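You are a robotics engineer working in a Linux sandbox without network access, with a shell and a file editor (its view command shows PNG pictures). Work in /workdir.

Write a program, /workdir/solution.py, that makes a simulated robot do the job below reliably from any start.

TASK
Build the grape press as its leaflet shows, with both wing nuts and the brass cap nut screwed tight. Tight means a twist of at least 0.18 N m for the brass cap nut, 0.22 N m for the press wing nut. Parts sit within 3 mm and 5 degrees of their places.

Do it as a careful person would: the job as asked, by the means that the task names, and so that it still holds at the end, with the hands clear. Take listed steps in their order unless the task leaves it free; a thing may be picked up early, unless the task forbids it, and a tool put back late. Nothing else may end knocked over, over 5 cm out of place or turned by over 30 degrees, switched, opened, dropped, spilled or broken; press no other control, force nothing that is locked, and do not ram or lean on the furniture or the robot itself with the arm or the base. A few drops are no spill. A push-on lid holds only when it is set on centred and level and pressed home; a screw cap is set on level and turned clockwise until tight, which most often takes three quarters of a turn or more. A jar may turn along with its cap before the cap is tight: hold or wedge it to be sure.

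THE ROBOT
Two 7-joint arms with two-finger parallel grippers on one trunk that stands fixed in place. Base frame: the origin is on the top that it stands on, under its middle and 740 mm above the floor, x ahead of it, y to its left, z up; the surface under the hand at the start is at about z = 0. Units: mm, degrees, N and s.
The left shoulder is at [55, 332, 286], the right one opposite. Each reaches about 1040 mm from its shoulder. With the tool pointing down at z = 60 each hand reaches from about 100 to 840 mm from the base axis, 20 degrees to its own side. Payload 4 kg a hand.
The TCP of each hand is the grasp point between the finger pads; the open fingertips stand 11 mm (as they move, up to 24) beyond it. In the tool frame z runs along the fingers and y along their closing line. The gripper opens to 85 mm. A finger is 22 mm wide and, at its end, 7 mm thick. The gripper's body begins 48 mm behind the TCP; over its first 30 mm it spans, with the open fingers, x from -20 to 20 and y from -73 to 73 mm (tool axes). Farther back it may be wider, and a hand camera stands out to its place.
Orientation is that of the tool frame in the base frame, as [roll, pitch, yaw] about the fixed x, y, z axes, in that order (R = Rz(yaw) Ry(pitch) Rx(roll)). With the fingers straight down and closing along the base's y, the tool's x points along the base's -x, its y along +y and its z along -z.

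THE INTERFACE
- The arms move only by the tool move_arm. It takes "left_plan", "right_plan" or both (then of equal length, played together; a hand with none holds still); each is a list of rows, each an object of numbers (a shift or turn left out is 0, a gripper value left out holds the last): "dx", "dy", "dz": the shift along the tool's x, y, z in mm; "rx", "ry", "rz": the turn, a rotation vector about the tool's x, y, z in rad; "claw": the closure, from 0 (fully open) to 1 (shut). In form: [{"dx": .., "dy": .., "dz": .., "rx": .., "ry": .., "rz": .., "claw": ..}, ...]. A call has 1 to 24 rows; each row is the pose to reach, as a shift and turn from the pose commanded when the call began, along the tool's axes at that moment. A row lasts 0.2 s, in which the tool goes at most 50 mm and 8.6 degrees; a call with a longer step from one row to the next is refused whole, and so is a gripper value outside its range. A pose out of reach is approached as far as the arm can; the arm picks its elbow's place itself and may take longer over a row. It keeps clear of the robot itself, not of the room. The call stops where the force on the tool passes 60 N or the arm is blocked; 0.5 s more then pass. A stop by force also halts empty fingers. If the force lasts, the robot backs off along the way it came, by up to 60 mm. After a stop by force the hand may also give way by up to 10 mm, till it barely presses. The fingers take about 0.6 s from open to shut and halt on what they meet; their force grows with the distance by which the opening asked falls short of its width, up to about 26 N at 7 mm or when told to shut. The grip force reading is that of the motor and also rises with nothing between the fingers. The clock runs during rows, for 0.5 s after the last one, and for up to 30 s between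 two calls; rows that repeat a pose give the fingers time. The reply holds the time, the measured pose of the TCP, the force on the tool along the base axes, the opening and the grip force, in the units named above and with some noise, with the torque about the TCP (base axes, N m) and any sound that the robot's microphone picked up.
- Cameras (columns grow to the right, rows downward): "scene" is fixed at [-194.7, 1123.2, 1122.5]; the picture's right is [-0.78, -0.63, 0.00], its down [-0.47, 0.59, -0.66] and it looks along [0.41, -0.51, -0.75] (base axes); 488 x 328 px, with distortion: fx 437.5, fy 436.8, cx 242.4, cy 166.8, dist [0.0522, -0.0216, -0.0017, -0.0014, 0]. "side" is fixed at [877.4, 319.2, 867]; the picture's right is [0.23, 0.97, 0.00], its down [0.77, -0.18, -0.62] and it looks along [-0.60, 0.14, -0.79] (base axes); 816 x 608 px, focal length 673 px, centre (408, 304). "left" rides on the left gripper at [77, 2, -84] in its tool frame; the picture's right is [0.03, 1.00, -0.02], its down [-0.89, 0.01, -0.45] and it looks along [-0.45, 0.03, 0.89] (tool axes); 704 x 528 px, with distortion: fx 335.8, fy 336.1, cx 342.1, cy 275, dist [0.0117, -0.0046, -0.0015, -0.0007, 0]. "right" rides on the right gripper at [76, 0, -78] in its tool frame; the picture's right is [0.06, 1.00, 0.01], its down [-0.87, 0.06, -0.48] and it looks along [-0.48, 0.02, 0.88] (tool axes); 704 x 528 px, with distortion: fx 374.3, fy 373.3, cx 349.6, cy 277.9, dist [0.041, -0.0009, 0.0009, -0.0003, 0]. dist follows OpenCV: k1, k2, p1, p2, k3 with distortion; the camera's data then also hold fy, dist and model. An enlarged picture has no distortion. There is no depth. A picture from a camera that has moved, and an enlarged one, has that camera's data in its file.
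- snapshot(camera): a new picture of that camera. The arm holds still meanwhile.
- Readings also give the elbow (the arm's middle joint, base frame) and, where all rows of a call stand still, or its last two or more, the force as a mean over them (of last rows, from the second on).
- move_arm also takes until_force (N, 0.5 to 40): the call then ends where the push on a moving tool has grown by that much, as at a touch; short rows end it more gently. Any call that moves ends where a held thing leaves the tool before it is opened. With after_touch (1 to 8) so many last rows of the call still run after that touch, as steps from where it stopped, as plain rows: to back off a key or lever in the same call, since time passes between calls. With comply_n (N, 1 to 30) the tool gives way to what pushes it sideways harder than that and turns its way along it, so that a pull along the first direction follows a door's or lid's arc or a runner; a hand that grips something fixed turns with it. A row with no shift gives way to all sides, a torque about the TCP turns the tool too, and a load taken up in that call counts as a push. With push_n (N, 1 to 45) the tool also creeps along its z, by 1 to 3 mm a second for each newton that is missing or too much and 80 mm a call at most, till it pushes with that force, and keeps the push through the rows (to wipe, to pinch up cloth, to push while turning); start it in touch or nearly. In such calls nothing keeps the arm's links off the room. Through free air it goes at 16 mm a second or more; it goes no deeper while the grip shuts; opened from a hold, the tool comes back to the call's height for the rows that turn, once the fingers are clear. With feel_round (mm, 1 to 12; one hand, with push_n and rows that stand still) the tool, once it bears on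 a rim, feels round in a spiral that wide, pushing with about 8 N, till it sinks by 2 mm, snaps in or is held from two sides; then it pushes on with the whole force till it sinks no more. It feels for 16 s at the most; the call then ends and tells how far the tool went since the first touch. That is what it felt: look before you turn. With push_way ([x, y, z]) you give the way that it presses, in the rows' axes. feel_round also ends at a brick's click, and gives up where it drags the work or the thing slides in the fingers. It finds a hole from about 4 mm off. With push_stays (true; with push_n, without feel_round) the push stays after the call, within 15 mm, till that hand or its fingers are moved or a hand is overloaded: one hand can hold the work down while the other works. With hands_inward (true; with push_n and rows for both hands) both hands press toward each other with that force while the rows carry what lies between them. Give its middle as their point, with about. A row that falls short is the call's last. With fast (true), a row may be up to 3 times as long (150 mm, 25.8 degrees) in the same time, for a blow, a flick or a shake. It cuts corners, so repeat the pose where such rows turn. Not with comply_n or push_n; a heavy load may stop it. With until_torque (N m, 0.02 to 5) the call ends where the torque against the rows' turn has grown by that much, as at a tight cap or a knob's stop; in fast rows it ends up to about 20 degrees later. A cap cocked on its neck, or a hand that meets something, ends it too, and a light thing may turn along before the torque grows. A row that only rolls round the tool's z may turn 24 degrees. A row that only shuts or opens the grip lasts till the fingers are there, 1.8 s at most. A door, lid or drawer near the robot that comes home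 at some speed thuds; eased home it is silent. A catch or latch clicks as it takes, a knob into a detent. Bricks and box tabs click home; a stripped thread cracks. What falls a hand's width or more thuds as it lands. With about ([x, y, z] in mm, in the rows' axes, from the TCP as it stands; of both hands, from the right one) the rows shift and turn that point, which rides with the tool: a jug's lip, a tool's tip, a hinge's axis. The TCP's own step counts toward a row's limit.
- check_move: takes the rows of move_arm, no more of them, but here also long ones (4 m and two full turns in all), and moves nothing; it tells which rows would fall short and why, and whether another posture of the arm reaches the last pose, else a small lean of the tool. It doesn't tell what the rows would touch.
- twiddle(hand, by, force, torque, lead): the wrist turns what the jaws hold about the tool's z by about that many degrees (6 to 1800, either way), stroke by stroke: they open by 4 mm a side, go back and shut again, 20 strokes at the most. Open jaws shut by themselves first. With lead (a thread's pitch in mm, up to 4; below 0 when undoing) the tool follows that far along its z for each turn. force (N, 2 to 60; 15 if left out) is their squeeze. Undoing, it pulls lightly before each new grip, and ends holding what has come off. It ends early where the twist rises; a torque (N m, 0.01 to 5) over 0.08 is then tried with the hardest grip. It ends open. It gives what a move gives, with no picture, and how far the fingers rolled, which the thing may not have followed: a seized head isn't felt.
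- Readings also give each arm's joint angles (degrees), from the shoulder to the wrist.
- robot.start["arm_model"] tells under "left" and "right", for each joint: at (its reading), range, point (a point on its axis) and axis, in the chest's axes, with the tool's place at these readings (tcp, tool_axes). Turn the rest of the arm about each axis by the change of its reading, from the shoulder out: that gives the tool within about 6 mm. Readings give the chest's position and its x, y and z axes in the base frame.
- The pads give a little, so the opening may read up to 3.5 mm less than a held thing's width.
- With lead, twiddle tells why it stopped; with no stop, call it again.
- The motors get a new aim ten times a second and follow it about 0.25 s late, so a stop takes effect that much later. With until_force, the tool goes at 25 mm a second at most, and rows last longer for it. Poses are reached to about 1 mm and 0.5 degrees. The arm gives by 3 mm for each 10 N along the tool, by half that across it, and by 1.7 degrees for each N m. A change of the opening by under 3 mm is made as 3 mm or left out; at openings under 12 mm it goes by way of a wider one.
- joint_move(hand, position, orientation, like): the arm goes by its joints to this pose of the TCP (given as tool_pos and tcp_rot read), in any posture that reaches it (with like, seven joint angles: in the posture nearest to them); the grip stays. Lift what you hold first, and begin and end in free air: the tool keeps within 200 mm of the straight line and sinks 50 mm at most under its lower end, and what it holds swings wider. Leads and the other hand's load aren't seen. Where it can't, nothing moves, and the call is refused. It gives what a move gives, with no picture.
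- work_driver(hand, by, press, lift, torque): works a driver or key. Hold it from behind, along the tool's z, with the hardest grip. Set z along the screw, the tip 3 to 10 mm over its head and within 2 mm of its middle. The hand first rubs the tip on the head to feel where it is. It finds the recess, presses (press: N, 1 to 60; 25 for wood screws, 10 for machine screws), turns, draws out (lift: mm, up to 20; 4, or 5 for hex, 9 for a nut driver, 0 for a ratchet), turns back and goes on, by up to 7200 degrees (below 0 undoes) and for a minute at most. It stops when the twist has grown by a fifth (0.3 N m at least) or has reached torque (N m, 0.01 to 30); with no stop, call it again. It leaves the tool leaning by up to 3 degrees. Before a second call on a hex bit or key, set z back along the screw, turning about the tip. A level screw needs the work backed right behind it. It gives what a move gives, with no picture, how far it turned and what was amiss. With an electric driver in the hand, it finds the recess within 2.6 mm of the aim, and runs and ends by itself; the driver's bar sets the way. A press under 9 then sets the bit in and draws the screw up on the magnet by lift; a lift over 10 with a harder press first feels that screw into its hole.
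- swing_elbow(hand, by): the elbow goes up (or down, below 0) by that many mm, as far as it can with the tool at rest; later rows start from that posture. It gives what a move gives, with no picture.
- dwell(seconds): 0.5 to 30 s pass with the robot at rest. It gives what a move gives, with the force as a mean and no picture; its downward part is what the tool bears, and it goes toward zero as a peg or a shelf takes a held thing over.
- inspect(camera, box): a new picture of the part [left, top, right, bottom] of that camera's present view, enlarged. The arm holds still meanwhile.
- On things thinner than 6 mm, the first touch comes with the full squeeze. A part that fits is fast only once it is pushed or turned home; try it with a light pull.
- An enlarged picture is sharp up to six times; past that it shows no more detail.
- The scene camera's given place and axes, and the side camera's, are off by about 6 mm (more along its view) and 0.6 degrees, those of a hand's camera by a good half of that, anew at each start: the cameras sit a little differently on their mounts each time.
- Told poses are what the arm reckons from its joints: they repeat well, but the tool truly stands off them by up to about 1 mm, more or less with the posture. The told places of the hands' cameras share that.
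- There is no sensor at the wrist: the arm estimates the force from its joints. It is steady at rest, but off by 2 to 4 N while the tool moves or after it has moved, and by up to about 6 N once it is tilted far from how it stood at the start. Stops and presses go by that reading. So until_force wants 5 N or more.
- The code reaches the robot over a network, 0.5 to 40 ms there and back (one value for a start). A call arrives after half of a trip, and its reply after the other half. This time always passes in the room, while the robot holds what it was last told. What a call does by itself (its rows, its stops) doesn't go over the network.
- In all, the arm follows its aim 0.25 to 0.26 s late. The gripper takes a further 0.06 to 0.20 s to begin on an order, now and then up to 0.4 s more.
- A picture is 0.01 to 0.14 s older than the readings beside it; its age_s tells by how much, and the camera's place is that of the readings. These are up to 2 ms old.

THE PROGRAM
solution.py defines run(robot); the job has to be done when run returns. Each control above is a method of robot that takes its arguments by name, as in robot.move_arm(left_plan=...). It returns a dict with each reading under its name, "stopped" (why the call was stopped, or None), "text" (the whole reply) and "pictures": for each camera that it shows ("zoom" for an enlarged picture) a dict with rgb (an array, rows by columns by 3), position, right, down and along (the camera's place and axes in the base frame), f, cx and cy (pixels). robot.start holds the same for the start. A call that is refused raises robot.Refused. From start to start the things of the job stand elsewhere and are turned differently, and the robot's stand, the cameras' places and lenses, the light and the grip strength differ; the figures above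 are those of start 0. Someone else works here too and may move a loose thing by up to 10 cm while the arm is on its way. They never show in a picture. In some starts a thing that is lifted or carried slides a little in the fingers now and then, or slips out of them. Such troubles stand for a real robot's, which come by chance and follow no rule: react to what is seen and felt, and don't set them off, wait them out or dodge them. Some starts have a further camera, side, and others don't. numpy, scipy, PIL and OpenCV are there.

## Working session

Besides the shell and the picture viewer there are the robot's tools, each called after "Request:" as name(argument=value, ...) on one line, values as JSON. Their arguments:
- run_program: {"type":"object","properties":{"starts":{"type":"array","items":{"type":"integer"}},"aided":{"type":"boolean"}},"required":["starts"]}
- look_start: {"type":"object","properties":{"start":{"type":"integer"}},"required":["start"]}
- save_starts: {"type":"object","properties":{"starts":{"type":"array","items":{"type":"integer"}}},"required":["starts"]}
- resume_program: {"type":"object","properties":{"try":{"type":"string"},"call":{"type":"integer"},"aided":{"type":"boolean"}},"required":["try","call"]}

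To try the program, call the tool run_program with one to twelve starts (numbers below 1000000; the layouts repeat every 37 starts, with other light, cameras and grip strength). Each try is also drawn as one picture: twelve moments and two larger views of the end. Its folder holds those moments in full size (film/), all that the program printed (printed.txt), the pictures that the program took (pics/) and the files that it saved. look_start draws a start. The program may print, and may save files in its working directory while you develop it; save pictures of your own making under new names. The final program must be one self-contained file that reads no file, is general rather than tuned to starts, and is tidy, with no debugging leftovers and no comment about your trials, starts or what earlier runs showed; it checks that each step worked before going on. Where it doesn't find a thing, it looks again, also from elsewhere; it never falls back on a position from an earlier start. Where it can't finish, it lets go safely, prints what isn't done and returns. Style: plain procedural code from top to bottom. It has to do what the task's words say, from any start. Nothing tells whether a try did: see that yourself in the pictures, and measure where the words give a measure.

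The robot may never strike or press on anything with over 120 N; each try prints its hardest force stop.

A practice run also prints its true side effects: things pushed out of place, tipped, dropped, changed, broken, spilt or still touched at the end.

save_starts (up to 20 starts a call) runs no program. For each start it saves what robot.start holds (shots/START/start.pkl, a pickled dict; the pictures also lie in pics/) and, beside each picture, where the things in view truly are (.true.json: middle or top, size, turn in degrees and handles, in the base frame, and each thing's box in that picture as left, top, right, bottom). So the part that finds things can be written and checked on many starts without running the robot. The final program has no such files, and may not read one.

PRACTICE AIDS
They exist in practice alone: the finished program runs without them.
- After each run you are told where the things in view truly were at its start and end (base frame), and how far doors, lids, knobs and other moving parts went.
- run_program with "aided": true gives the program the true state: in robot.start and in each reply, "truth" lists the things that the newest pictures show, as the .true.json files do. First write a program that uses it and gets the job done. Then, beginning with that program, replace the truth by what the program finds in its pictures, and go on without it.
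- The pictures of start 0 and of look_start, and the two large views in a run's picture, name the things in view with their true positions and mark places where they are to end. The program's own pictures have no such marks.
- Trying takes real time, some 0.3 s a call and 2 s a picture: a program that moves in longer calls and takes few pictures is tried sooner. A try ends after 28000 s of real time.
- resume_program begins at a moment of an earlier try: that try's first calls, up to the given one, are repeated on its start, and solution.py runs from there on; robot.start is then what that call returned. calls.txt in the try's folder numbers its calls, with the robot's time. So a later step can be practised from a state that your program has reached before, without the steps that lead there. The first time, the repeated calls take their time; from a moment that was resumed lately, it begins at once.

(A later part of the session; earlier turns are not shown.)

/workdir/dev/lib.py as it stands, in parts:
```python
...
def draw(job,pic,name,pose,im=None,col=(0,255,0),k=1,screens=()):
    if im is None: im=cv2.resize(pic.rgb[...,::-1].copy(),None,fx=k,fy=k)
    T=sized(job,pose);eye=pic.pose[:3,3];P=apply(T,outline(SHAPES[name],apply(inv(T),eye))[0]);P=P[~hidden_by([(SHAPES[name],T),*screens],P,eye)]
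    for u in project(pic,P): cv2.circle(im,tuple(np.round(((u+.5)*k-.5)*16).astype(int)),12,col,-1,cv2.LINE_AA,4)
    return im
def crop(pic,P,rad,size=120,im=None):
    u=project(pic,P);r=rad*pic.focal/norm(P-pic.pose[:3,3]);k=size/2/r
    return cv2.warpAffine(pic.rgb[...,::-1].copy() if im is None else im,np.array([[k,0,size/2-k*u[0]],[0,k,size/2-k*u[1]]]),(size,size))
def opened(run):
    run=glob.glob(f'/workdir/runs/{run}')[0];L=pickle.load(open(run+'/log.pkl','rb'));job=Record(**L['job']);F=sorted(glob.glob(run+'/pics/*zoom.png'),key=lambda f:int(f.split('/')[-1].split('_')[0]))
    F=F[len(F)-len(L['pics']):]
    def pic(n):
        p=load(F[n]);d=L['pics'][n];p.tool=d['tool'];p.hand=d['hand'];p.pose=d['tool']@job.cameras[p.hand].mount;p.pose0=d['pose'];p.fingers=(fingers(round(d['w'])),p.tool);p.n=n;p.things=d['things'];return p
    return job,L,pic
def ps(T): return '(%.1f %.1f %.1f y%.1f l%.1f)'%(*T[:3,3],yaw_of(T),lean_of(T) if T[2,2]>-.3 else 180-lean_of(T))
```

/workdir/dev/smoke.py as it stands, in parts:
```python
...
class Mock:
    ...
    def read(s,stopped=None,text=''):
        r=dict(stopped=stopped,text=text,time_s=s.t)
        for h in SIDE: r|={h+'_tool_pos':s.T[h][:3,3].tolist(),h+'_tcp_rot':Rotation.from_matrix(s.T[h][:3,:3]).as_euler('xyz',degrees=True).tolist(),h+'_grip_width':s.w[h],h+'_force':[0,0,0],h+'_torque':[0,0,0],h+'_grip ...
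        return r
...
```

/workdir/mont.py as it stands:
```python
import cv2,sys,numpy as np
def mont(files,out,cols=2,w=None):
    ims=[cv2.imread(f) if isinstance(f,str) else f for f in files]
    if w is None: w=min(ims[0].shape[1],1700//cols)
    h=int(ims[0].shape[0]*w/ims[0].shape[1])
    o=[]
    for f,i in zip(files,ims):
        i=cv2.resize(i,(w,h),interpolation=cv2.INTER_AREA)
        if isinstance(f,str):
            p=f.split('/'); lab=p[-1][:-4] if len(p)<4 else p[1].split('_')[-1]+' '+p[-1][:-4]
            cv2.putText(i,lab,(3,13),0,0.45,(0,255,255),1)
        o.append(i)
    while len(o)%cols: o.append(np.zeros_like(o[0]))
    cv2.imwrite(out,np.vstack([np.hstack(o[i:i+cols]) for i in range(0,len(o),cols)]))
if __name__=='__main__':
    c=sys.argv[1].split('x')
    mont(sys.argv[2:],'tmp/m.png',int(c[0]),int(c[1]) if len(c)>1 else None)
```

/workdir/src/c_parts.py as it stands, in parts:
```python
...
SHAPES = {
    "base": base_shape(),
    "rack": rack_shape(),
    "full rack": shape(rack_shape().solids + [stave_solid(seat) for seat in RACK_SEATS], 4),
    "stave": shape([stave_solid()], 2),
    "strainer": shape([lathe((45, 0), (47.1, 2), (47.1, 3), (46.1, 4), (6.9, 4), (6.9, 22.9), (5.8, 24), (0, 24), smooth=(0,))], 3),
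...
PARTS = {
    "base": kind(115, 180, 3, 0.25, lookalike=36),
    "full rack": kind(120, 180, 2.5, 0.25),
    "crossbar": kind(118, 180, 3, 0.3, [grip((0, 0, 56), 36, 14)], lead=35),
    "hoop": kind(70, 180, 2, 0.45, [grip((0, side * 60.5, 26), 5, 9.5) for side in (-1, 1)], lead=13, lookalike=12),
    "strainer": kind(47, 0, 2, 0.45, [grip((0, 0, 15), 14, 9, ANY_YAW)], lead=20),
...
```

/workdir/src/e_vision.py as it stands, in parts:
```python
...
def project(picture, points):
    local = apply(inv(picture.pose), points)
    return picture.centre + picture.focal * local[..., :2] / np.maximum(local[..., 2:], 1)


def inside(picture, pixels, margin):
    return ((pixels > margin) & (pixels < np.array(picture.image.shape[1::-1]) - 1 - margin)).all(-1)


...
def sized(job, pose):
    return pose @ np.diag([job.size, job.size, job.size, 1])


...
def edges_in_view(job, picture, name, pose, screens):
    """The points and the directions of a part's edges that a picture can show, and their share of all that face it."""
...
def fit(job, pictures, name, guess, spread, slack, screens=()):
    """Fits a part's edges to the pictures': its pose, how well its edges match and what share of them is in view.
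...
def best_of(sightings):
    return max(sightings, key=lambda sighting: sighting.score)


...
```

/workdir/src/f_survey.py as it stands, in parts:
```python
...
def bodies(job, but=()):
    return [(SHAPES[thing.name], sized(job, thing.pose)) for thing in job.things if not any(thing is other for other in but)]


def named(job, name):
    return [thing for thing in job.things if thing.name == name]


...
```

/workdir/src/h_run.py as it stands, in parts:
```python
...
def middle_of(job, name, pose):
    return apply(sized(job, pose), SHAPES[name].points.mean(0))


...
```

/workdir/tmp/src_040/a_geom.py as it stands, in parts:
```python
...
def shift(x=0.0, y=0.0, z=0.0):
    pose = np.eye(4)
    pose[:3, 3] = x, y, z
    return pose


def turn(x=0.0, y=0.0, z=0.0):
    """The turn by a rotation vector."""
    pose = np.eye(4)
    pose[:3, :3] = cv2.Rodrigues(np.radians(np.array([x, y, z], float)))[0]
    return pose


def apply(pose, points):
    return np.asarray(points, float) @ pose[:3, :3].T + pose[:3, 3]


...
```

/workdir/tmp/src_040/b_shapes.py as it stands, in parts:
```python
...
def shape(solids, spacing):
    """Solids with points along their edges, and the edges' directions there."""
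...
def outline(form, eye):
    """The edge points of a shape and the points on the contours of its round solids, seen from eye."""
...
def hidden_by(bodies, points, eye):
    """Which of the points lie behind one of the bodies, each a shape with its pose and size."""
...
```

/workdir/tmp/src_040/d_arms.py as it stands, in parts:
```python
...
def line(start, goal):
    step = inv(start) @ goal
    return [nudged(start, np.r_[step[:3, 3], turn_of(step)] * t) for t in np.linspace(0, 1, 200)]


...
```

```bash
cd /workdir && sed -n '/^#15/,$p' runs/041_start25/printed.txt | grep -v '!send.*torque' | cut -c1-210 | head -48; sed -n '/^#17/,/^#18/p' runs/041_start30/printed.txt | cut -c1-170 | grep -v '!send'
```

```text
#15 call 455 wing nut
[t715 w858 p123] TAKE wing nut (183.7 -199.2 -9.3 y-74.2 l0.0) left cost 0.5 w 23 tool (183.7 -199.2 17.0 y-74.2 l0.0) -> (372.8 103.3 207.5 y33.1 l0.0)
   sight p123 True 0.75 sh 1.00 [-0.2 -1.2 -0.6] [-0.  -0.  -0.5]
   guide p124 0.73 sh 1.00 [-0.4 -0.4 -0.1] [-0.1 -0.  -0. ]
   took t726.5 True w -0.3 30.5 [-1.1, -0.3, 0.0]
   base p125 0.45 sh 0.26 [-0.4 -1.2  0. ] [0.  0.  0.1]
   held p127 0.70 sh 0.93 [ 0.2 -0.1 -0.2] [ 0.1 -0.2  0. ] w -0.3
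   !send c475 t739.5 left 6 until_force row 6: touch (373.3 104.7 215.0 y33.0 l0.1) 
   short 7.7 [-0.4  1.8]
   tight True 7.0/22/67 6.8/0/61 6.1/0/60 5.2/0/60 4.5/0/62 3.9/0/62 2.9/0/61 2.3/0/63 1.5/0/63 0.9/0/67 0.0/0/62 -0.7/0/61 -1.1/23/64 -1.3/34/59 -1.6/25/60
   sight p143 True 0.74 sh 0.86 [-0.3 -0.5 -0.4] [ 0.4 -0.3 -0. ]
#16 call 565 wing nut
[t913 w1202 p144] TAKE wing nut (354.2 -333.8 -9.3 y13.6 l0.0) right cost 2.8 w 23 tool (354.9 -333.7 17.8 y13.6 l10.0) -> (205.1 98.1 18.6 y45.0 l10.0)
   straighten left (373.5 105.0 359.9 y-42.7 l0.3) [ 92  36 102  87 -36  99  48] [29 10 -8 85  2 85  6] None 5.6s
   sight p144 True 0.78 sh 1.00 [-0.8  1.2 -0.2] [ 0.  0. -0.]
   guide p145 0.75 sh 1.00 [-0.   0.1  0.3] [ 0. -0.  0.]
   took t938.1 True w -0.3 30.9 [0.0, 0.0, -0.4]
   held p147 0.67 sh 0.94 [ 0.1 -0.3  0.2] [-0.2 -0.1 -0.1] w -0.3
   short -0.3 [ 1.1 -0.3]
   sight p148 True 0.79 sh 1.00 [-1.1  0.1 -0.5] [-0.  -0.  -0.1]
[t956 w1237 p149] TAKE wing nut (204.8 96.7 -9.4 y44.8 l0.2) right cost 0.5 w 23 tool (204.9 96.7 17.0 y44.8 l0.2) -> (385.7 -107.2 207.7 y93.2 l0.1)
   sight p149 True 0.80 sh 1.00 [ 0.2 -0.   0. ] [0.  0.  0.2]
   guide p150 0.01 sh 1.00 [-0.1  2.3  0.1] [-0.  -0.  -0.4]
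   took t967.8 False w 14.0 0.1 [-0.8, -1.4, -1.3]
[t968 w1246 p151] TAKE wing nut (205.0 96.8 -9.3 y45.0 l0.2) right cost 1.7 w 23 tool (205.1 96.8 17.0 y-135.0 l0.2) -> (385.7 -107.2 207.7 y93.2 l0.1)
   straighten right (235.2 97.4 358.8 y-138.1 l0.4) [ 30  40 -80  70  40  99 122] [ 67  20  -1  72   1  88 154] None 4.2s
   sight p151 False 0.04 sh 1.00 [0.2 1.1 0. ] [0.  0.  5.9]
[t988 w1261 p154]   found again wing nut (191.9 168.5 -8.6 y39.7 l0.0)
   took t987.8 False w 62.6 0.1 [-2.3, 1.2, -0.8]
[t988 w1261 p154] TAKE wing nut (191.9 168.5 -8.6 y39.7 l0.0) right cost 0.5 w 23 tool (191.9 168.5 17.7 y39.7 l0.0) -> (385.7 -107.2 207.7 y93.2 l0.1)
   sight p154 True 0.76 sh 1.00 [ 1.2 -1.1 -0.5] [0.  0.  0.2]
   guide p155 0.76 sh 1.00 [ 0.1  0.2 -0.1] [ 0.   0.  -0.1]
   took t1003.2 True w -0.3 30.7 [-2.6, 1.0, -1.4]
   base p156 0.25 sh 0.03 [0. 0. 0.] [ 0.  0. -0.]
   held p158 0.74 sh 0.94 [-0.6 -0.3 -0.8] [-0.   0.4  0.2] w -0.3
   !send c631 t1015.6 right 6 until_force row 6: touch (385.4 -108.1 217.9 y93.1 l0.3) 
   short 9.8 [-0. -1.]
   tight True 7.9/23/56 7.4/0/67 6.9/21/64 6.5/22/67 5.7/0/67 5.1/0/65 4.1/0/66 3.5/0/67 3.0/0/67 2.0/1/67 1.3/1/70 0.5/1/70 -0.2/0/68 -0.3/37/66 -0.1/32/67
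   sight p174 True 0.78 sh 0.93 [-0.3  0.6 -0.3] [ 0.5 -0.1  0. ]
[t1193 w1671 p175] TAKE wing nut (383.1 -109.0 181.1 y68.6 l0.7) right cost 1.1 w 23 tool (382.9 -109.2 207.4 y68.6 l0.7) -> (385.7 -107.2 207.7 y93.2 l0.1)
   straighten right (385.7 -107.5 359.6 y35.5 l0.3) [ -14   43 -100   82   43  102  -43] [27 12 -9 84  2 84  0] None 4.7s
   sight p175 True 0.78 sh 0.84 [-0.2  0.3 -0.2] [-0. -0.  0.]
   guide p176 0.73 sh 0.94 [ 0.2 -0.2  0.1] [-0.   0.1  0.1]
   took t1208.2 True w -0.3 30.6 [-1.8, 0.2, 0.5]
   tight True -0.5/37/65 -0.2/37/67
   sight p179 True 0.79 sh 0.85 [-0.1  0.5 -0.4] [ 0.3 -0.4 -0.1]
[t1222 w1712 p180] TAKE wing nut (382.9 -108.8 180.8 y67.5 l0.9) right cost 1.2 w 23 tool (382.6 -109.2 207.1 y67.5 l0.9) -> (385.7 -107.2 207.7 y93.2 l0.1)
   sight p180 True 0.79 sh 0.84 [-0.1 -0.2 -0.1] [ 0.  -0.   0.1]
#17 call 623 handle
[t1033 w1425 p157] TAKE handle (408.8 34.8 -0.9 y71.5 l0.0) left cost 21.6 w 16 tool (405.9 26.1 26.2 y-108.5 l45.0) -> (288.7 85.1 207.9 y62.4 l45.0)
   straighten left (239.2 -9.4 360.4 y14.4 l0.2) [119  21  82  88 -21  89 -51] [ 55  10  -9  86   2  85 -78] None 4.7s
   sight p157 True 0.39 sh 1.00 [ 0.4 -0.5 -0.1] [ 0.  -0.   0.2]
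   guide p158 0.35 sh 1.00 [ 1.5 -0.   0.2] [-0.  -0.2  0.1]
   took t1055.0 True w 0.5 30.1 [-1.5, -2.2, 1.8]
   base p159 0.41 sh 0.53 [-1.7  0.2  0. ] [-0.   0.  -0.1]
   held p161 0.43 sh 1.00 [ 7.7 -0.7 -1.4] [ 0.3 13.   0.6] w 0.5
   short 20.1 [0.5 0.6]
   base p162 0.34 sh 0.44 [-0.7 -0.1 -0.1] [-0. -0.  0.]
   held p164 0.37 sh 1.00 [ 0.9 -1.  -0. ] [ 0.1  0.  -1.3] w 0.5
   short 20.3 [0.4 0. ]
   base p165 0.32 sh 0.44 [-0.1  0.  -0.2] [-0.  0.  0.]
   held p167 0.37 sh 1.00 [ 0.9 -0.8 -0.9] [-0.1  0.4 -1. ] w 0.5
   short 18.9 [0.6 0.1]
   base p168 0.31 sh 0.43 [-0.1 -0.1 -0.2] [-0.  0. -0.]
   held p170 0.42 sh 1.00 [ 7.3  0.4 -2.1] [-0.   0.8 -0.2] w 0.5
   short 15.3 [0.3 0.2]
   base p171 0.34 sh 0.45 [-0.1  0.  -0.2] [-0.  0.  0.]
   held p173 0.27 sh 0.85 [ 6.8 -0.   6.6] [ 0.4 -8.6  0.5] w 0.5
   short 19.3 [0.7 0.1]
   held p175 0.29 sh 0.99 [ 8.2  1.  -7. ] [-0.2  8.2 -0.8] w 0.5
   short 4.5 [ 0.5 -0.5]
   sight p176 False 0.13 sh 1.00 [1.1 1.9 1.1] [ 0.  -0.   0.3]
[t1126 w1562 p179]   found again handle (398.1 2.3 -2.2 y74.4 l0.0)
[t1126 w1562 p179] TAKE handle (398.1 2.3 -2.2 y74.4 l0.0) left cost 6.0 w 16 tool (397.6 0.5 26.0 y74.4 l20.0) -> (282.4 73.0 208.5 y62.3 l20.0)
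   sight p179 True 0.48 sh 1.00 [ 0.1 -0.4  0.3] [ 0.  -0.  -0.3]
   guide p180 0.44 sh 0.95 [0.2 0.1 0.3] [ 0.  -0.1 -0.1]
   took t1137.8 True w 0.5 30.8 [0.4, -1.3, 2.6]
   base p181 0.69 sh 0.29 [2.4 0.5 0.1] [0. 0. 0.]
   held p183 0.48 sh 0.97 [ 0.4 -0.3 -0.9] [ 0.1 -0.6 -0. ] w 0.5
   short 1.1 [0.6 0.2]
   sight p184 True 0.56 sh 0.98 [ 0.7 -0.2  0.2] [1.1 1.2 0. ]
#18 call 713 cap nut
```

```bash
cd /workdir && cat dev/ov.py; python3 dev/ov.py 480 041_start30:158:handle 041_start30:161:handle 041_start30:170:handle 041_start25:125:base 041_start25:156:base 041_start27:121:base
```

```text
"""python3 dev/ov.py W RUN:pic:name[:radius] ... -> tmp/m.png overlay of best logged fit"""
exec(open('/workdir/dev/lib.py').read())
W=int(sys.argv[1]);ims=[]
for a in sys.argv[2:]:
    run,n,name,*r=a.split(':');n=int(n);name=name.replace('_',' ')
    job,L,pic=opened(run);p=pic(n)
    f=max([f for f in L['fits'] if f[0]==n and f[1]==name],key=lambda f:f[4]);T=f[3]
    p.rgb=np.uint8(np.clip((p.rgb/255)**.7*270,0,255))
    im=crop(p,apply(sized(job,T),SHAPES[name].points.mean(0)),float(r[0]) if r else max(PARTS[name].radius*1.2,60*(name=='stave')),W,draw(job,p,name,T))
    cv2.putText(im,'%s %d %.2f'%(run[-7:],n,f[4]),(3,14),0,.5,(0,255,255),1);ims.append(im)
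c=max(1,1300//W);c=min(c,len(ims));ims+=[ims[0]*0]*(-len(ims)%c)
cv2.imwrite('/workdir/tmp/m.png',np.vstack([np.hstack(ims[i:i+c]) for i in range(0,len(ims),c)]))
```

```bash
cd /workdir && sed -i 's|^    cv2.putText(im|    if r and r[0]=="0": im=cv2.resize(draw(job,p,name,T,screens=[(SHAPES[n_],sized(job,t_)) for n_,t_ in p.things if n_!=name])[:,88:616],(W,W),interpolation=cv2.INTER_AREA)\n    cv2.putText(im|; s|float(r\[0\]) if r else|float(r[0])+1e-3 if r else|' dev/ov.py && python3 dev/ov.py 430 041_start30:158:handle 041_start30:161:handle 041_start30:170:handle 041_start25:125:base:0 041_start25:156:base:0 041_start27:121:base:0
```

```text
(no output)
```

View /workdir/tmp/m.png

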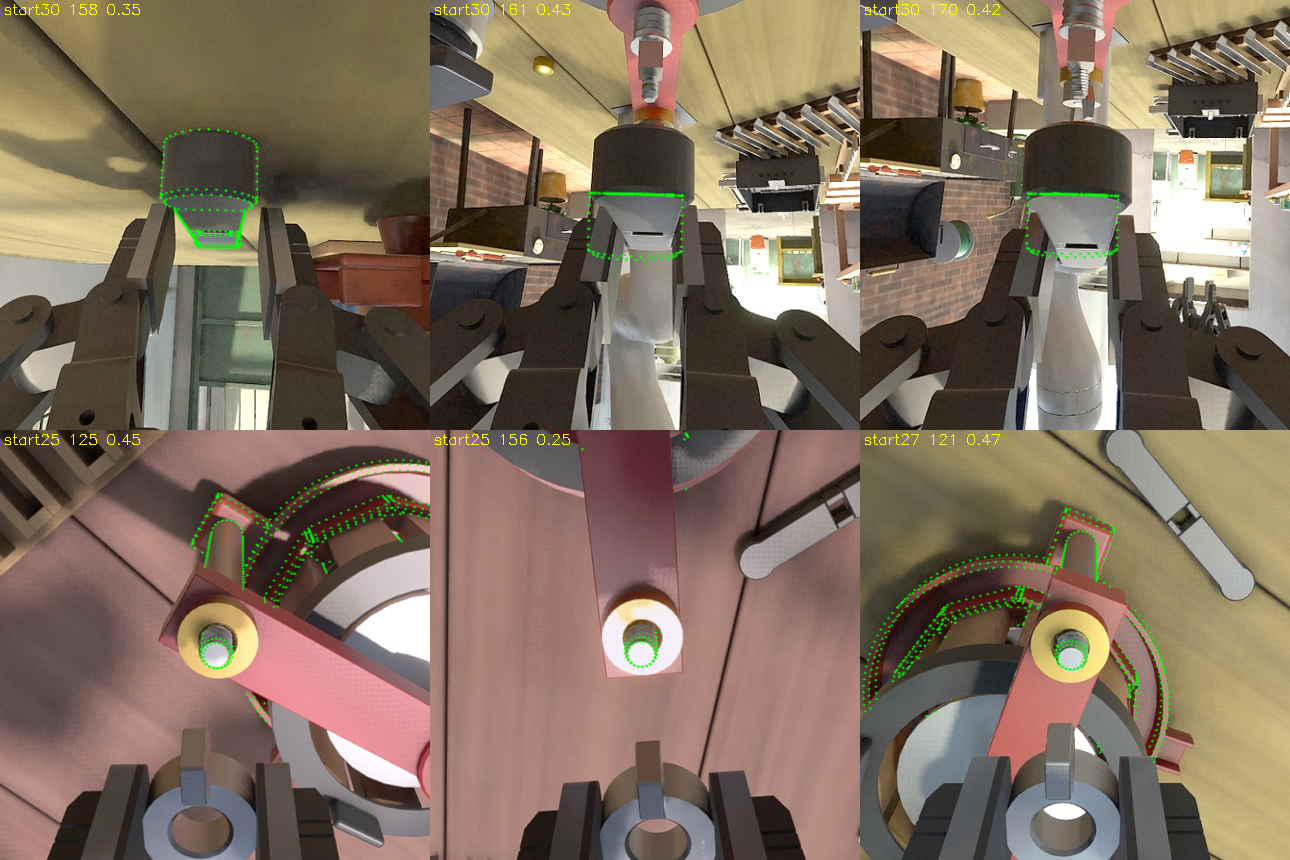

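```bash
cd /workdir && for s in 15 24; do sed -n '/^#16/,$p' runs/041_start$s/printed.txt | cut -c1-190 | head -12; done; sed -n '/^#7/,$p' runs/041_start16/printed.txt | cut -c1-190 | head; cat dev/cr.py dev/v.py; ls runs/041_start15 runs/041_start15/film; python3 dev/v.py 041_start15 3x430 154 155 156; cp tmp/m.png tmp/a.png;python3 dev/v.py 041_start24 3x430 $(python3 -c "print(*range(153,156))"); cp tmp/m.png tmp/b.png; python3 -c "
import cv2,numpy as np
cv2.imwrite('tmp/m.png',np.vstack([cv2.imread('tmp/a.png'),cv2.imread('tmp/b.png')]))"
```

```text
#16 call 583 wing nut
[t948 w1248 p152] TAKE wing nut (513.0 341.6 -6.1 y-10.6 l0.0) left cost 1.2 w 22 tool (513.7 341.5 21.0 y-10.6 l10.0) -> (439.9 53.9 21.0 y-45.0 l10.0)
   straighten left (437.0 360.4 361.1 y82.6 l0.4) [ 52  40 108  89 -39 102 -31] [-10   9  -6  86   1  84 -79] None 5.8s
   sight p152 True 0.73 sh 1.00 [-0.6  0.1 -0.9] [ 0.  -0.   0.2]
   guide p153 0.73 sh 1.00 [-0.4  0.1 -0.7] [ 0.  -0.1 -0. ]
   took t968.1 True w -0.0 41.4 [2.7, 0.5, 1.7]
   ~call 597 heard: thud
   !send c597 t973.5 left 8 row 8: the held thing left the tool (445.2 72.4 360.2 y-42.6 l0.4) 
   sight p154 False 0.02 sh 1.00 [ 1.1  0.8 -0. ] [-0.   0.  -1.6]
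   straighten left (441.4 -52.7 400.6 y164.7 l0.1) [ 25  44 -68  41  44 111 129] [ 42  34  -7  42   4 104 148] None 4.2s
   straighten right (171.8 -661.5 403.9 y-71.9 l0.3) [ -6  10  79  85 -10  92  13] [-68   4   4  84   0  91   0] None 4.3s
Not done, as the wing nut is lost. Still to be fitted: handle, wing nut, cap nut
#16 call 557 wing nut
[t939 w1185 p144] TAKE wing nut (78.9 -142.4 -3.1 y-35.1 l0.0) left cost 0.5 w 21 tool (78.9 -142.4 23.0 y-35.1 l0.0) -> (198.5 -16.1 194.8 y36.3 l0.0)
   straighten left (234.4 -142.3 359.3 y-16.9 l0.4) [104  39  75  64 -38 101 -24] [ 70  26   1  62  -1  91 -52] None 4.0s
   sight p144 True 0.77 sh 1.00 [-0.3 -0.6 -0.4] [0.  0.  0.2]
   guide p145 0.75 sh 1.00 [-0.1  0.1 -0.2] [ 0.1 -0.1 -0.1]
   took t956.3 True w -0.2 30.1 [0.8, 1.4, 1.6]
   ~call 570 heard: thud
   !send c570 t959.0 left 9 row 5: the held thing left the tool (118.8 -142.7 204.3 y-29.7 l0.1) 
Not done, as the wing nut is lost. Still to be fitted: handle, wing nut, cap nut
[t1022 w1258 p166] END
                                                                                                                                                                                              
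#7 call 240 stave
[t409 w505 p74] TAKE stave (457.2 424.0 0.5 y40.4 l0.2) left cost 1.4 w 10 tool (457.5 424.2 94.6 y40.4 l0.2) -> (423.8 52.6 113.4 y-37.1 l0.1)
   sight p74 True 0.60 sh 0.93 [0.  0.6 0. ] [ 0.   0.3 -0.1]
   guide p75 0.60 sh 0.91 [ 0.1 -0.3 -0.8] [-0.  -0.1  0.1]
   took t424.3 True w 0.0 40.7 [-0.7, -0.1, 1.9]
   ~call 253 heard: thud
   !send c253 t429.4 left 12 row 8: the held thing left the tool (440.2 220.2 360.0 y-5.2 l0.1) 
Not done, as the stave is lost. Still to be fitted: crossbar, hoop, handle, wing nut, wing nut, washer, washer, cap nut, stave, stave, stave, stave
[t521 w600 p102] END
                                                                                                                                                                                              
"""python3 dev/cr.py RUN W x,y,z(base frame) radius picnos"""
exec(open('/workdir/dev/lib.py').read())
job,L,pic=opened(sys.argv[1]);W=int(sys.argv[2]);P=apply(sized(job,job.base.pose),eval(sys.argv[3]));ims=[]
for n in sys.argv[5:]:
    p=pic(int(n));p.rgb=np.uint8(np.clip((p.rgb/255)**.6*280,0,255));im=crop(p,P,float(sys.argv[4]),W);cv2.putText(im,n,(3,14),0,.5,(0,255,255),1);ims.append(im)
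c=min(max(1,1330//W),len(ims));ims+=[ims[0]*0]*(-len(ims)%c)
cv2.imwrite('/workdir/tmp/m.png',np.vstack([np.hstack(ims[i:i+c]) for i in range(0,len(ims),c)]))
import sys
exec(open('/workdir/dev/lib.py').read())
run=glob.glob(f'/workdir/runs/{sys.argv[1]}')[0]
F=sorted(glob.glob(run+'/pics/*zoom.png'),key=lambda f:int(f.split('/')[-1].split('_')[0]))
try:
    L=pickle.load(open(run+'/log.pkl','rb'));F=F[len(F)-len(L['pics']):]
except Exception as e: print(e)
import subprocess
subprocess.run(['python3','/workdir/mont.py',sys.argv[2]]+[F[int(i)] for i in sys.argv[3:]])
runs/041_start15:
calls.txt
film
film.png
log.pkl
pics
printed.txt
solution.py

runs/041_start15/film:
00_0s.png
01_42s.png
02_78s.png
03_133s.png
04_202s.png
05_260s.png
06_358s.png
07_446s.png
08_613s.png
09_840s.png
10_936s.png
11_1077s.png
```

View /workdir/tmp/m.png

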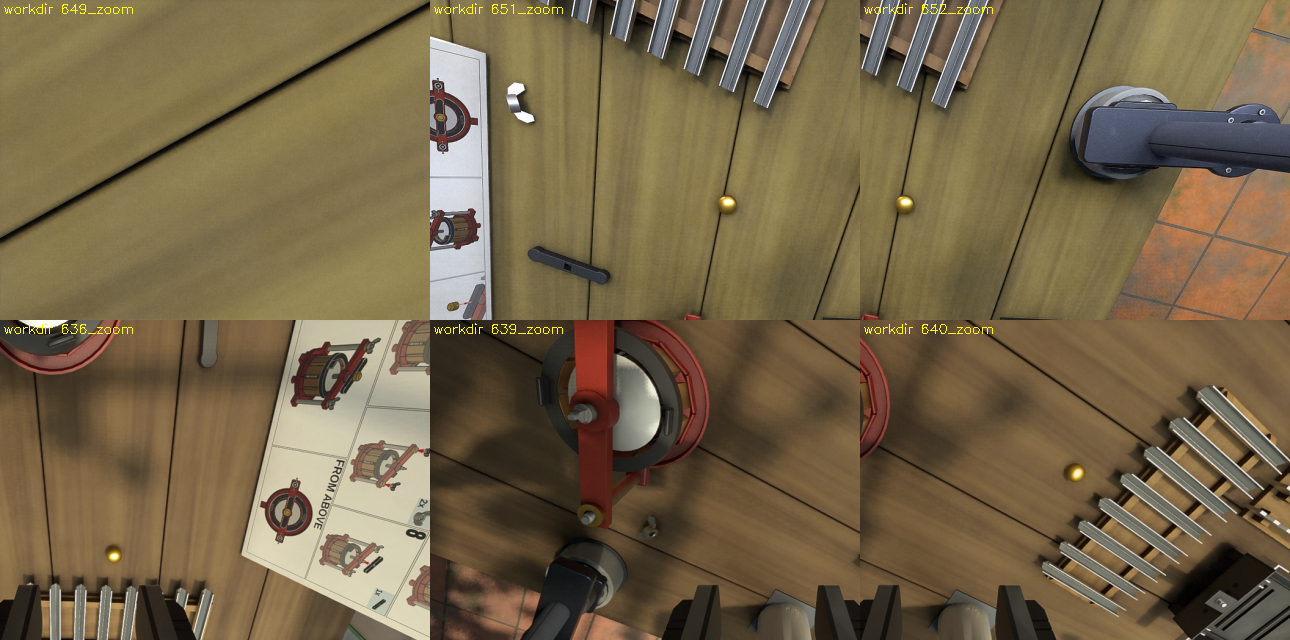

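```bash
cd /workdir && cat > tmp/t.py <<'EOF'
exec(open('dev/lib.py').read())
def ground(p,u,z):
    r=p.pose[:3,:3]@(*(np.array(u)-p.centre)/p.focal,1);return p.pose[:3,3]+r*(z-p.pose[2,3])/r[2]
rows=[]
for run,n,u,first,rad in (('041_start15',155,(91*704/430,103*704/430),155,40),('041_start24',154,(220*704/430,207*704/430),146,40),('041_start16',None,(365,231,-3),76,90)):
    job,L,pic=opened(run);P=ground(pic(n),u,5) if n else np.array(u,float);print(run,P,job.size,ps(job.base.pose),ps(job.leaflet))
    ims=[]
    for k in range(first,len(L['pics'])):
        p=pic(k)
        if inside(p,project(p,P),20):
            p.rgb=np.uint8(np.clip((p.rgb/255)**.7*270,0,255));im=crop(p,P,rad,210);cv2.putText(im,str(k),(3,14),0,.5,(0,255,255),1);ims.append(im)
    rows.append(np.hstack((ims+[ims[0]*0]*6)[:6]))
cv2.imwrite('tmp/m.png',np.vstack(rows))
EOF
python3 tmp/t.py
```

```text
041_start15 [527.66 -17.31   5.  ] 0.983213093290098 (339.5 379.4 -6.0 y-11.1 l0.1) (612.3 126.1 -6.0 y-14.0 l0.0)
041_start24 [123.45 -55.46   5.  ] 0.932541960549056 (289.9 10.8 -2.9 y16.3 l0.0) (571.7 -91.5 -3.1 y0.0 l0.0)
041_start16 [365. 231.  -3.] 0.9672662414698184 (389.9 7.9 -9.8 y88.9 l0.1) (614.4 -106.0 -10.0 y4.0 l0.0)
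```

View /workdir/tmp/m.png

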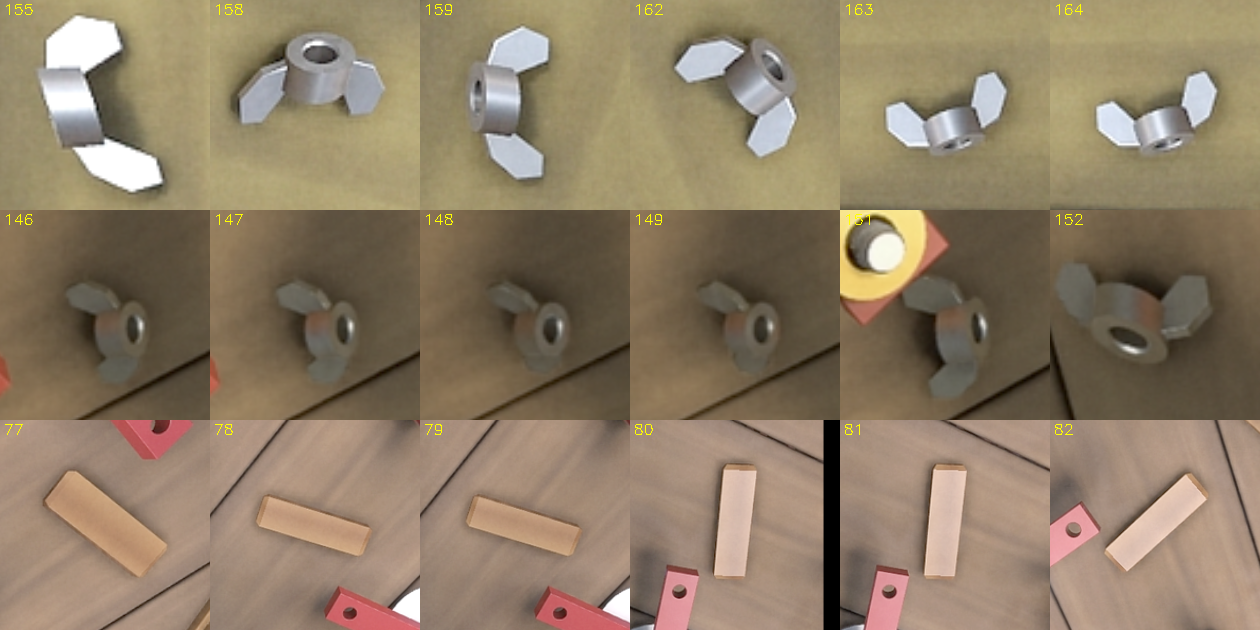

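```bash
cd /workdir
cat > tmp/find.py <<'EOF'
def wipe_known(job, picture, part):
    """Wipes out those edges of the picture that belong to the known things."""
    known = np.zeros(picture.image.shape[:2] + (2,), np.float32)
    for thing in job.things:
        if thing is not part:
            view = edges_in_view(job, picture, thing.name, thing.pose, bodies(job, but=[thing, part]))
            ends = [project(picture, apply(sized(job, thing.pose), view.points + along * view.ways)) for along in (-2, 2)]
            for a, b in zip(*ends):
                doubled = -np.exp(2j * np.angle((b - a) @ (1, 1j)))
                cv2.line(known, a.round().astype(int), b.round().astype(int), (doubled.real, doubled.imag), 5)
    picture.edges[(known * picture.edges[..., :2]).sum(2) > 0.85 * picture.edges[..., 2], :2] = 0


def slide_into_place(job, picture, name, poses, reach):
    """Shifts each pose, level and by up to reach, to where the picture has most of the part's edges."""
    form, eye = SHAPES[name], picture.pose[:3, 3]
    field = picture.edges[..., :2] / (picture.edges[..., 2] + cv2.blur(picture.edges[..., 2], (9, 9)) + picture.grain)[..., None]
    field = np.complex64(cv2.GaussianBlur(field, (0, 0), 1.5)[::3, ::3] @ (1, 1j))
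    cells = int(reach * picture.focal / norm(eye - poses[0][:3, 3]) / 3) + 1
    windows = np.lib.stride_tricks.sliding_window_view(np.pad(field, 3 * cells), (2 * cells + 1,) * 2)
    for pose in poses:
        placing = sized(job, pose)
        points, ways = outline(form, apply(inv(placing), eye))
        facing = np.flatnonzero(~hidden_by([(form, placing)], apply(placing, points), eye))[::2]
        pixels, ahead = (project(picture, apply(placing, ends[facing])) for ends in (points, points + ways))
        tangents = (ahead - pixels) @ (1, -1j) + 1e-9
        columns, rows = np.clip(np.int32(pixels / 3 + 0.5) + 2 * cells, 0, np.array(windows.shape[1::-1]) - 1).T
        match = np.tensordot(np.complex64(-tangents ** 2 / abs(tangents)), windows[rows, columns], 1).real
        row, column = np.unravel_index(match.argmax(), match.shape)
        middle = middle_of(job, name, pose)
        found = on_plane(picture, project(picture, middle) + 3 * (np.array([column, row]) - cells), middle[2])
        yield Record(pose=shift(*found - middle) @ pose, score=match.max() / np.sqrt(abs(tangents).sum()))


def on_plane(picture, pixel, height):
    ray = picture.pose[:3, :3] @ (*(pixel - picture.centre) / picture.focal, 1)
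    return picture.pose[:3, 3] + ray * (height - picture.pose[2, 3]) / ray[2]


def resting(job, name, spot, pose):
    points = apply(sized(job, pose), SHAPES[name].points)
    return shift(*spot[:2] - points.mean(0)[:2], spot[2] - points[:, 2].min()) @ pose

RESTS = {"wing nut": [(90, 22), (90, -22), (128, 0), (180, 0)], "stave": [(90, 0), (90, 90), (60, 0), (30, 0)], "cap nut": [(90, 0), (180, 0)], "washer": [(90, 0)]}
FREE = (4, 4, 4, 8, 8, 8)

def search(job, part, pictures, centre):
    name, facts, screens = part.name, PARTS[part.name], bodies(job, but=[part])
    span = norm(np.ptp(SHAPES[name].points, axis=0))
    turns = [turn(z=yaw) @ turn(x=lean) @ turn(z=roll) for lean, roll in [(0, 0)] + RESTS.get(name, [])
             for yaw in np.arange(0, 360 if lean else max(facts.period, 1), 700 / span)]
    poses = [resting(job, name, centre + (x, y, 0), pose) for x in (0, -120, 120) for y in (0, -120, 120) for pose in turns]
    found = []
    for picture in pictures:
        t=time.time()
        slid = sorted(slide_into_place(job, picture, name, poses, 75), key=lambda s: -s.score)
        guesses = []
        for s in slid:
            if len(guesses) < 6 and not any(norm(middle_of(job, name, s.pose) - middle_of(job, name, g)) < 20 and abs(abs(s.pose[2,:3])-abs(g[2,:3])).max()<.1 for g in guesses):
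                guesses.append(s.pose)
        t1=time.time()
        for g in guesses:
            s = fit(job, [picture], name, g, (4,4,1,8,8,8), 2, screens)
            middle = middle_of(job, name, s.pose)
            ray = picture.pose[:3, 3] - middle
            b = best_of(fit(job, pictures, name, shift(*ray * h / ray[2]) @ s.pose, FREE, 2, screens) for h in range(0, 150, 10))
            found.append(b)
            print('  p%d'%picture.n, ps(g), '%.2f'%s.score, '-> %.2f %.2f'%(b.score,b.share), ps(b.pose), b.pose[2,:3])
        print(len(poses),t1-t,time.time()-t1)
    return best_of(found)
EOF
cat > tmp/t.py <<'EOF'
exec(open('dev/lib.py').read());exec(open('tmp/find.py').read())
rows=[]
for run,ns,name,c in (('041_start15',(155,158,162),'wing nut',(445,72)),('041_start24',(146,148,152),'wing nut',(119,-143)),('041_start16',(77,78,80),'stave',(440,220))):
    job,L,pic=opened(run);P=[pic(n) for n in ns]
    part=min([t for t in named(job,name) if t.seat is None],key=lambda t:norm(t.pose[:2,3]-c))
    for p in P: wipe_known(job,p,part)
    b=search(job,part,P,np.r_[c,job.base.pose[2,3]])
    print('low',apply(sized(job,b.pose),SHAPES[name].points)[:,2].min()-job.base.pose[2,3])
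    rows.append(np.hstack([crop(p,middle_of(job,name,b.pose),70 if name=='stave' else 35,260,draw(job,p,name,b.pose)) for p in P]))
cv2.imwrite('tmp/m.png',np.vstack(rows))
EOF
python3 tmp/t.py
```

```text
  p155 (541.0 -14.9 9.1 y-79.6 l52.0) 0.71 -> 0.57 1.00 (542.9 -15.5 7.2 y-83.4 l54.6) [ 0.02  0.81 -0.58]
  p155 (536.6 -12.8 4.8 y-79.6 l90.0) 0.27 -> 0.14 1.00 (538.1 -12.7 4.0 y-76.2 l89.1) [-0.16  0.99  0.02]
  p155 (580.7 -76.3 4.8 y170.7 l90.0) 0.16 -> 0.08 1.00 (575.8 -79.0 10.3 y162.1 l104.1) [-0.55  0.8  -0.24]
  p155 (564.8 -25.6 9.1 y-104.0 l52.0) 0.04 -> 0.06 1.00 (548.4 -24.9 32.3 y-98.1 l53.1) [-0.15  0.79 -0.6 ]
  p155 (296.2 -72.7 4.8 y-128.4 l90.0) 0.19 -> 0.18 1.00 (291.2 -69.7 22.1 y-124.8 l88.6) [-0.5   0.86  0.02]
  p155 (353.8 -95.4 4.8 y85.3 l90.0) 0.19 -> 0.13 1.00 (349.0 -93.1 17.7 y83.7 l86.3) [0.42 0.91 0.06]
1215 0.8427703380584717 2.1294169425964355
  p158 (541.3 -13.1 9.1 y-79.6 l52.0) 0.51 -> 0.57 1.00 (543.1 -15.6 6.6 y-83.5 l55.4) [ 0.02  0.82 -0.57]
  p158 (596.2 -11.2 4.8 y97.5 l90.0) 0.27 -> 0.20 0.98 (594.3 -1.1 22.1 y84.9 l78.0) [-0.36  0.91  0.21]
  p158 (534.3 6.1 4.8 y-30.8 l90.0) 0.21 -> 0.09 1.00 (534.1 5.2 9.0 y-24.4 l76.4) [0.3  0.92 0.24]
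  p158 (422.3 -93.7 4.8 y-104.0 l90.0) 0.12 -> 0.11 1.00 (421.1 -94.5 5.5 y-102.2 l91.1) [ 0.44  0.9  -0.02]
  p158 (397.9 -128.9 4.8 y170.7 l90.0) 0.20 -> 0.16 0.97 (402.1 -120.2 24.2 y168.2 l93.7) [ 0.5   0.86 -0.06]
  p158 (621.4 -25.9 9.1 y-140.5 l52.0) 0.17 -> 0.16 0.74 (612.6 -14.1 44.8 y-125.1 l45.3) [-0.39  0.6  -0.7 ]
1215 0.8657729625701904 2.044229030609131
  p162 (542.7 -14.0 9.1 y-79.6 l52.0) 0.52 -> 0.58 1.00 (543.1 -15.6 6.4 y-83.5 l55.8) [ 0.02  0.83 -0.56]
  p162 (473.1 177.5 4.8 y85.3 l90.0) 0.08 -> 0.06 0.91 (468.1 173.0 46.7 y79.6 l86.3) [0.3  0.95 0.07]
  p162 (605.8 -21.7 4.8 y134.1 l90.0) 0.25 -> 0.19 0.93 (588.0 -11.6 41.8 y124.3 l89.7) [-0.46  0.89  0.01]
  p162 (359.1 -142.4 4.8 y-104.0 l90.0) 0.14 -> 0.11 0.81 (367.4 -121.6 43.6 y-96.0 l81.7) [0.47 0.87 0.14]
  p162 (582.2 -80.3 4.8 y-30.8 l90.0) 0.10 -> 0.06 1.00 (581.3 -78.9 7.7 y-25.3 l83.2) [0.39 0.91 0.12]
  p162 (317.2 -97.7 4.8 y170.7 l90.0) 0.20 -> 0.14 1.00 (320.5 -94.4 13.5 y173.8 l101.7) [ 0.3   0.93 -0.2 ]
1215 0.8740417957305908 2.096226453781128
low -2.553569749287586
  p146 (116.4 -62.7 11.5 y170.7 l52.0) 0.38 -> 0.37 1.00 (114.9 -61.9 7.7 y174.8 l55.8) [-0.    0.83 -0.56]
  p146 (267.3 -107.0 7.3 y-79.6 l90.0) 0.06 -> 0.06 1.00 (268.5 -109.4 4.8 y-91.4 l82.6) [-0.21  0.97  0.13]
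  p146 (62.5 -3.9 11.5 y73.2 l52.0) 0.07 -> 0.06 0.78 (115.0 -19.0 99.5 y82.4 l57.7) [ 0.03  0.84 -0.53]
  p146 (28.5 2.3 7.3 y12.2 l90.0) 0.24 -> 0.18 0.56 (35.5 6.0 11.4 y-1.1 l102.4) [-0.52  0.82 -0.21]
  p146 (160.9 26.2 7.3 y170.7 l90.0) 0.00 -> 0.03 0.12 (204.6 -0.2 127.4 y173.4 l90.0) [0.36 0.93 0.  ]
  p146 (90.0 -4.4 11.5 y97.5 l52.0) 0.08 -> 0.10 0.75 (136.0 -22.5 96.3 y81.7 l60.4) [-0.05  0.87 -0.49]
1215 0.8578438758850098 2.526970386505127
  p148 (203.4 -43.1 7.3 y-79.6 l90.0) 0.11 -> 0.05 0.94 (203.9 -47.3 8.0 y-85.4 l70.9) [0.2  0.92 0.33]
  p148 (95.5 -53.8 11.5 y97.5 l52.0) 0.17 -> 0.12 1.00 (92.0 -52.9 9.8 y103.0 l56.4) [-0.13  0.82 -0.55]
  p148 (43.9 3.5 7.3 y-30.8 l90.0) 0.16 -> 0.08 0.67 (56.2 -0.4 24.9 y-37.8 l84.8) [-0.49  0.87  0.09]
  p148 (-3.7 -47.5 7.3 y158.5 l90.0) 0.05 -> 0.05 0.76 (52.8 -66.6 76.0 y162.0 l95.6) [ 0.45  0.89 -0.1 ]
  p148 (297.1 33.2 7.3 y-43.0 l90.0) 0.00 -> 0.11 0.14 (321.1 -12.3 105.8 y-40.8 l93.9) [-0.37  0.92 -0.07]
  p148 (65.3 -97.9 7.3 y-177.1 l90.0) 0.06 -> 0.06 0.47 (77.4 -102.0 26.6 y175.4 l93.7) [ 0.42  0.9  -0.06]
1215 1.054682970046997 2.3234775066375732
  p152 (115.7 -62.1 11.5 y170.7 l52.0) 0.50 -> 0.37 1.00 (115.0 -61.9 7.8 y174.9 l55.6) [-0.    0.82 -0.57]
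  p152 (191.2 -35.6 7.3 y170.7 l90.0) 0.12 -> 0.05 0.78 (212.6 -39.5 77.3 y167.7 l91.7) [ 0.36  0.93 -0.03]
  p152 (8.3 -183.3 11.5 y109.7 l52.0) 0.05 -> 0.05 0.33 (7.5 -181.2 10.5 y105.6 l53.7) [-0.07  0.8  -0.59]
  p152 (118.1 -33.3 7.3 y-0.0 l90.0) 0.22 -> 0.14 1.00 (118.7 -34.8 11.1 y1.0 l92.4) [-0.41  0.91 -0.04]
  p152 (-19.8 -36.3 7.3 y-152.7 l90.0) 0.26 -> 0.17 0.31 (78.5 -45.2 138.1 y-152.2 l78.4) [0.3  0.93 0.2 ]
  p152 (92.3 -33.0 11.5 y85.3 l52.0) 0.18 -> 0.14 0.81 (163.8 -39.5 150.8 y83.1 l62.1) [-0.04  0.88 -0.47]
1215 1.2178757190704346 2.647956132888794
low -3.501517013142437
  p77 (404.6 256.7 -5.0 y-58.1 l90.0) 0.45 -> 0.57 1.00 (407.1 256.5 -5.2 y-59.4 l90.3) [ 0.04  1.   -0.01]
  p77 (322.6 207.0 -7.7 y114.1 l60.0) 0.24 -> 0.37 1.00 (321.4 207.3 -11.8 y120.8 l82.9) [0.11 0.99 0.12]
  p77 (292.8 100.2 -5.0 y6.7 l90.0) 0.22 -> 0.22 0.33 (277.2 96.6 86.3 y7.0 l91.4) [ 0.17  0.99 -0.02]
  p77 (326.0 208.9 -8.6 y93.9 l30.0) 0.20 -> 0.11 0.51 (294.2 161.1 106.5 y100.7 l27.6) [0.02 0.46 0.89]
  p77 (440.2 191.4 -8.6 y-84.9 l30.0) 0.12 -> 0.07 0.33 (371.6 133.7 129.3 y-83.4 l27.4) [0.08 0.45 0.89]
  p77 (293.0 103.9 -7.7 y0.0 l60.0) 0.24 -> 0.17 0.33 (276.9 90.7 92.2 y6.3 l67.4) [0.13 0.91 0.38]
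2187 1.5805108547210693 1.7893643379211426
  p78 (324.5 207.6 -5.0 y120.8 l90.0) 0.62 -> 0.56 1.00 (323.9 207.2 -5.6 y120.7 l90.0) [-0.04  1.   -0.  ]
  p78 (407.0 256.6 -7.7 y-51.4 l60.0) 0.45 -> 0.56 1.00 (407.0 256.6 -5.5 y-59.3 l90.0) [ 0.04  1.   -0.  ]
  p78 (608.9 296.7 3.7 y58.4 l90.0) 0.15 -> 0.11 0.53 (591.9 277.6 100.5 y-165.9 l91.0) [ 0.97 -0.22 -0.02]
  p78 (451.1 130.5 3.7 y58.4 l90.0) 0.17 -> 0.14 0.47 (455.2 136.8 19.8 y-38.9 l98.8) [ 0.98  0.14 -0.15]
  p78 (466.2 63.3 3.7 y-86.9 l90.0) 0.12 -> 0.08 0.64 (478.9 73.4 75.5 y9.3 l79.1) [ 0.96 -0.22  0.19]
  p78 (449.8 86.2 -5.0 y-172.1 l90.0) 0.08 -> 0.06 0.63 (454.8 89.6 29.7 y-170.7 l90.1) [-0.16  0.99 -0.  ]
2187 0.9693303108215332 2.0806970596313477
  p80 (323.4 207.9 -5.0 y120.8 l90.0) 0.68 -> 0.56 1.00 (323.9 207.2 -5.6 y120.7 l90.0) [-0.05  1.    0.  ]
  p80 (406.1 257.0 -7.7 y-64.8 l60.0) 0.31 -> 0.23 1.00 (408.2 257.7 -11.7 y-65.4 l70.3) [-0.13  0.93  0.34]
  p80 (513.1 380.5 3.7 y-6.4 l90.0) 0.13 -> 0.10 0.67 (499.6 380.8 118.7 y65.2 l81.3) [ 0.99 -0.07  0.15]
  p80 (552.4 346.2 -5.0 y-51.4 l90.0) 0.00 -> 0.14 0.25 (550.1 347.5 0.9 y-50.3 l92.6) [ 0.05  1.   -0.05]
  p80 (515.4 370.6 -5.0 y-51.4 l90.0) 0.26 -> 0.16 0.31 (513.3 371.9 -2.8 y-49.0 l87.3) [0.03 1.   0.05]
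  p80 (443.6 231.6 3.7 y-127.1 l90.0) 0.09 -> 0.12 0.92 (445.5 233.5 3.0 y24.4 l90.5) [ 1.   -0.03 -0.01]
2187 0.8957657814025879 2.102283477783203
low -1.1899015230139458
```

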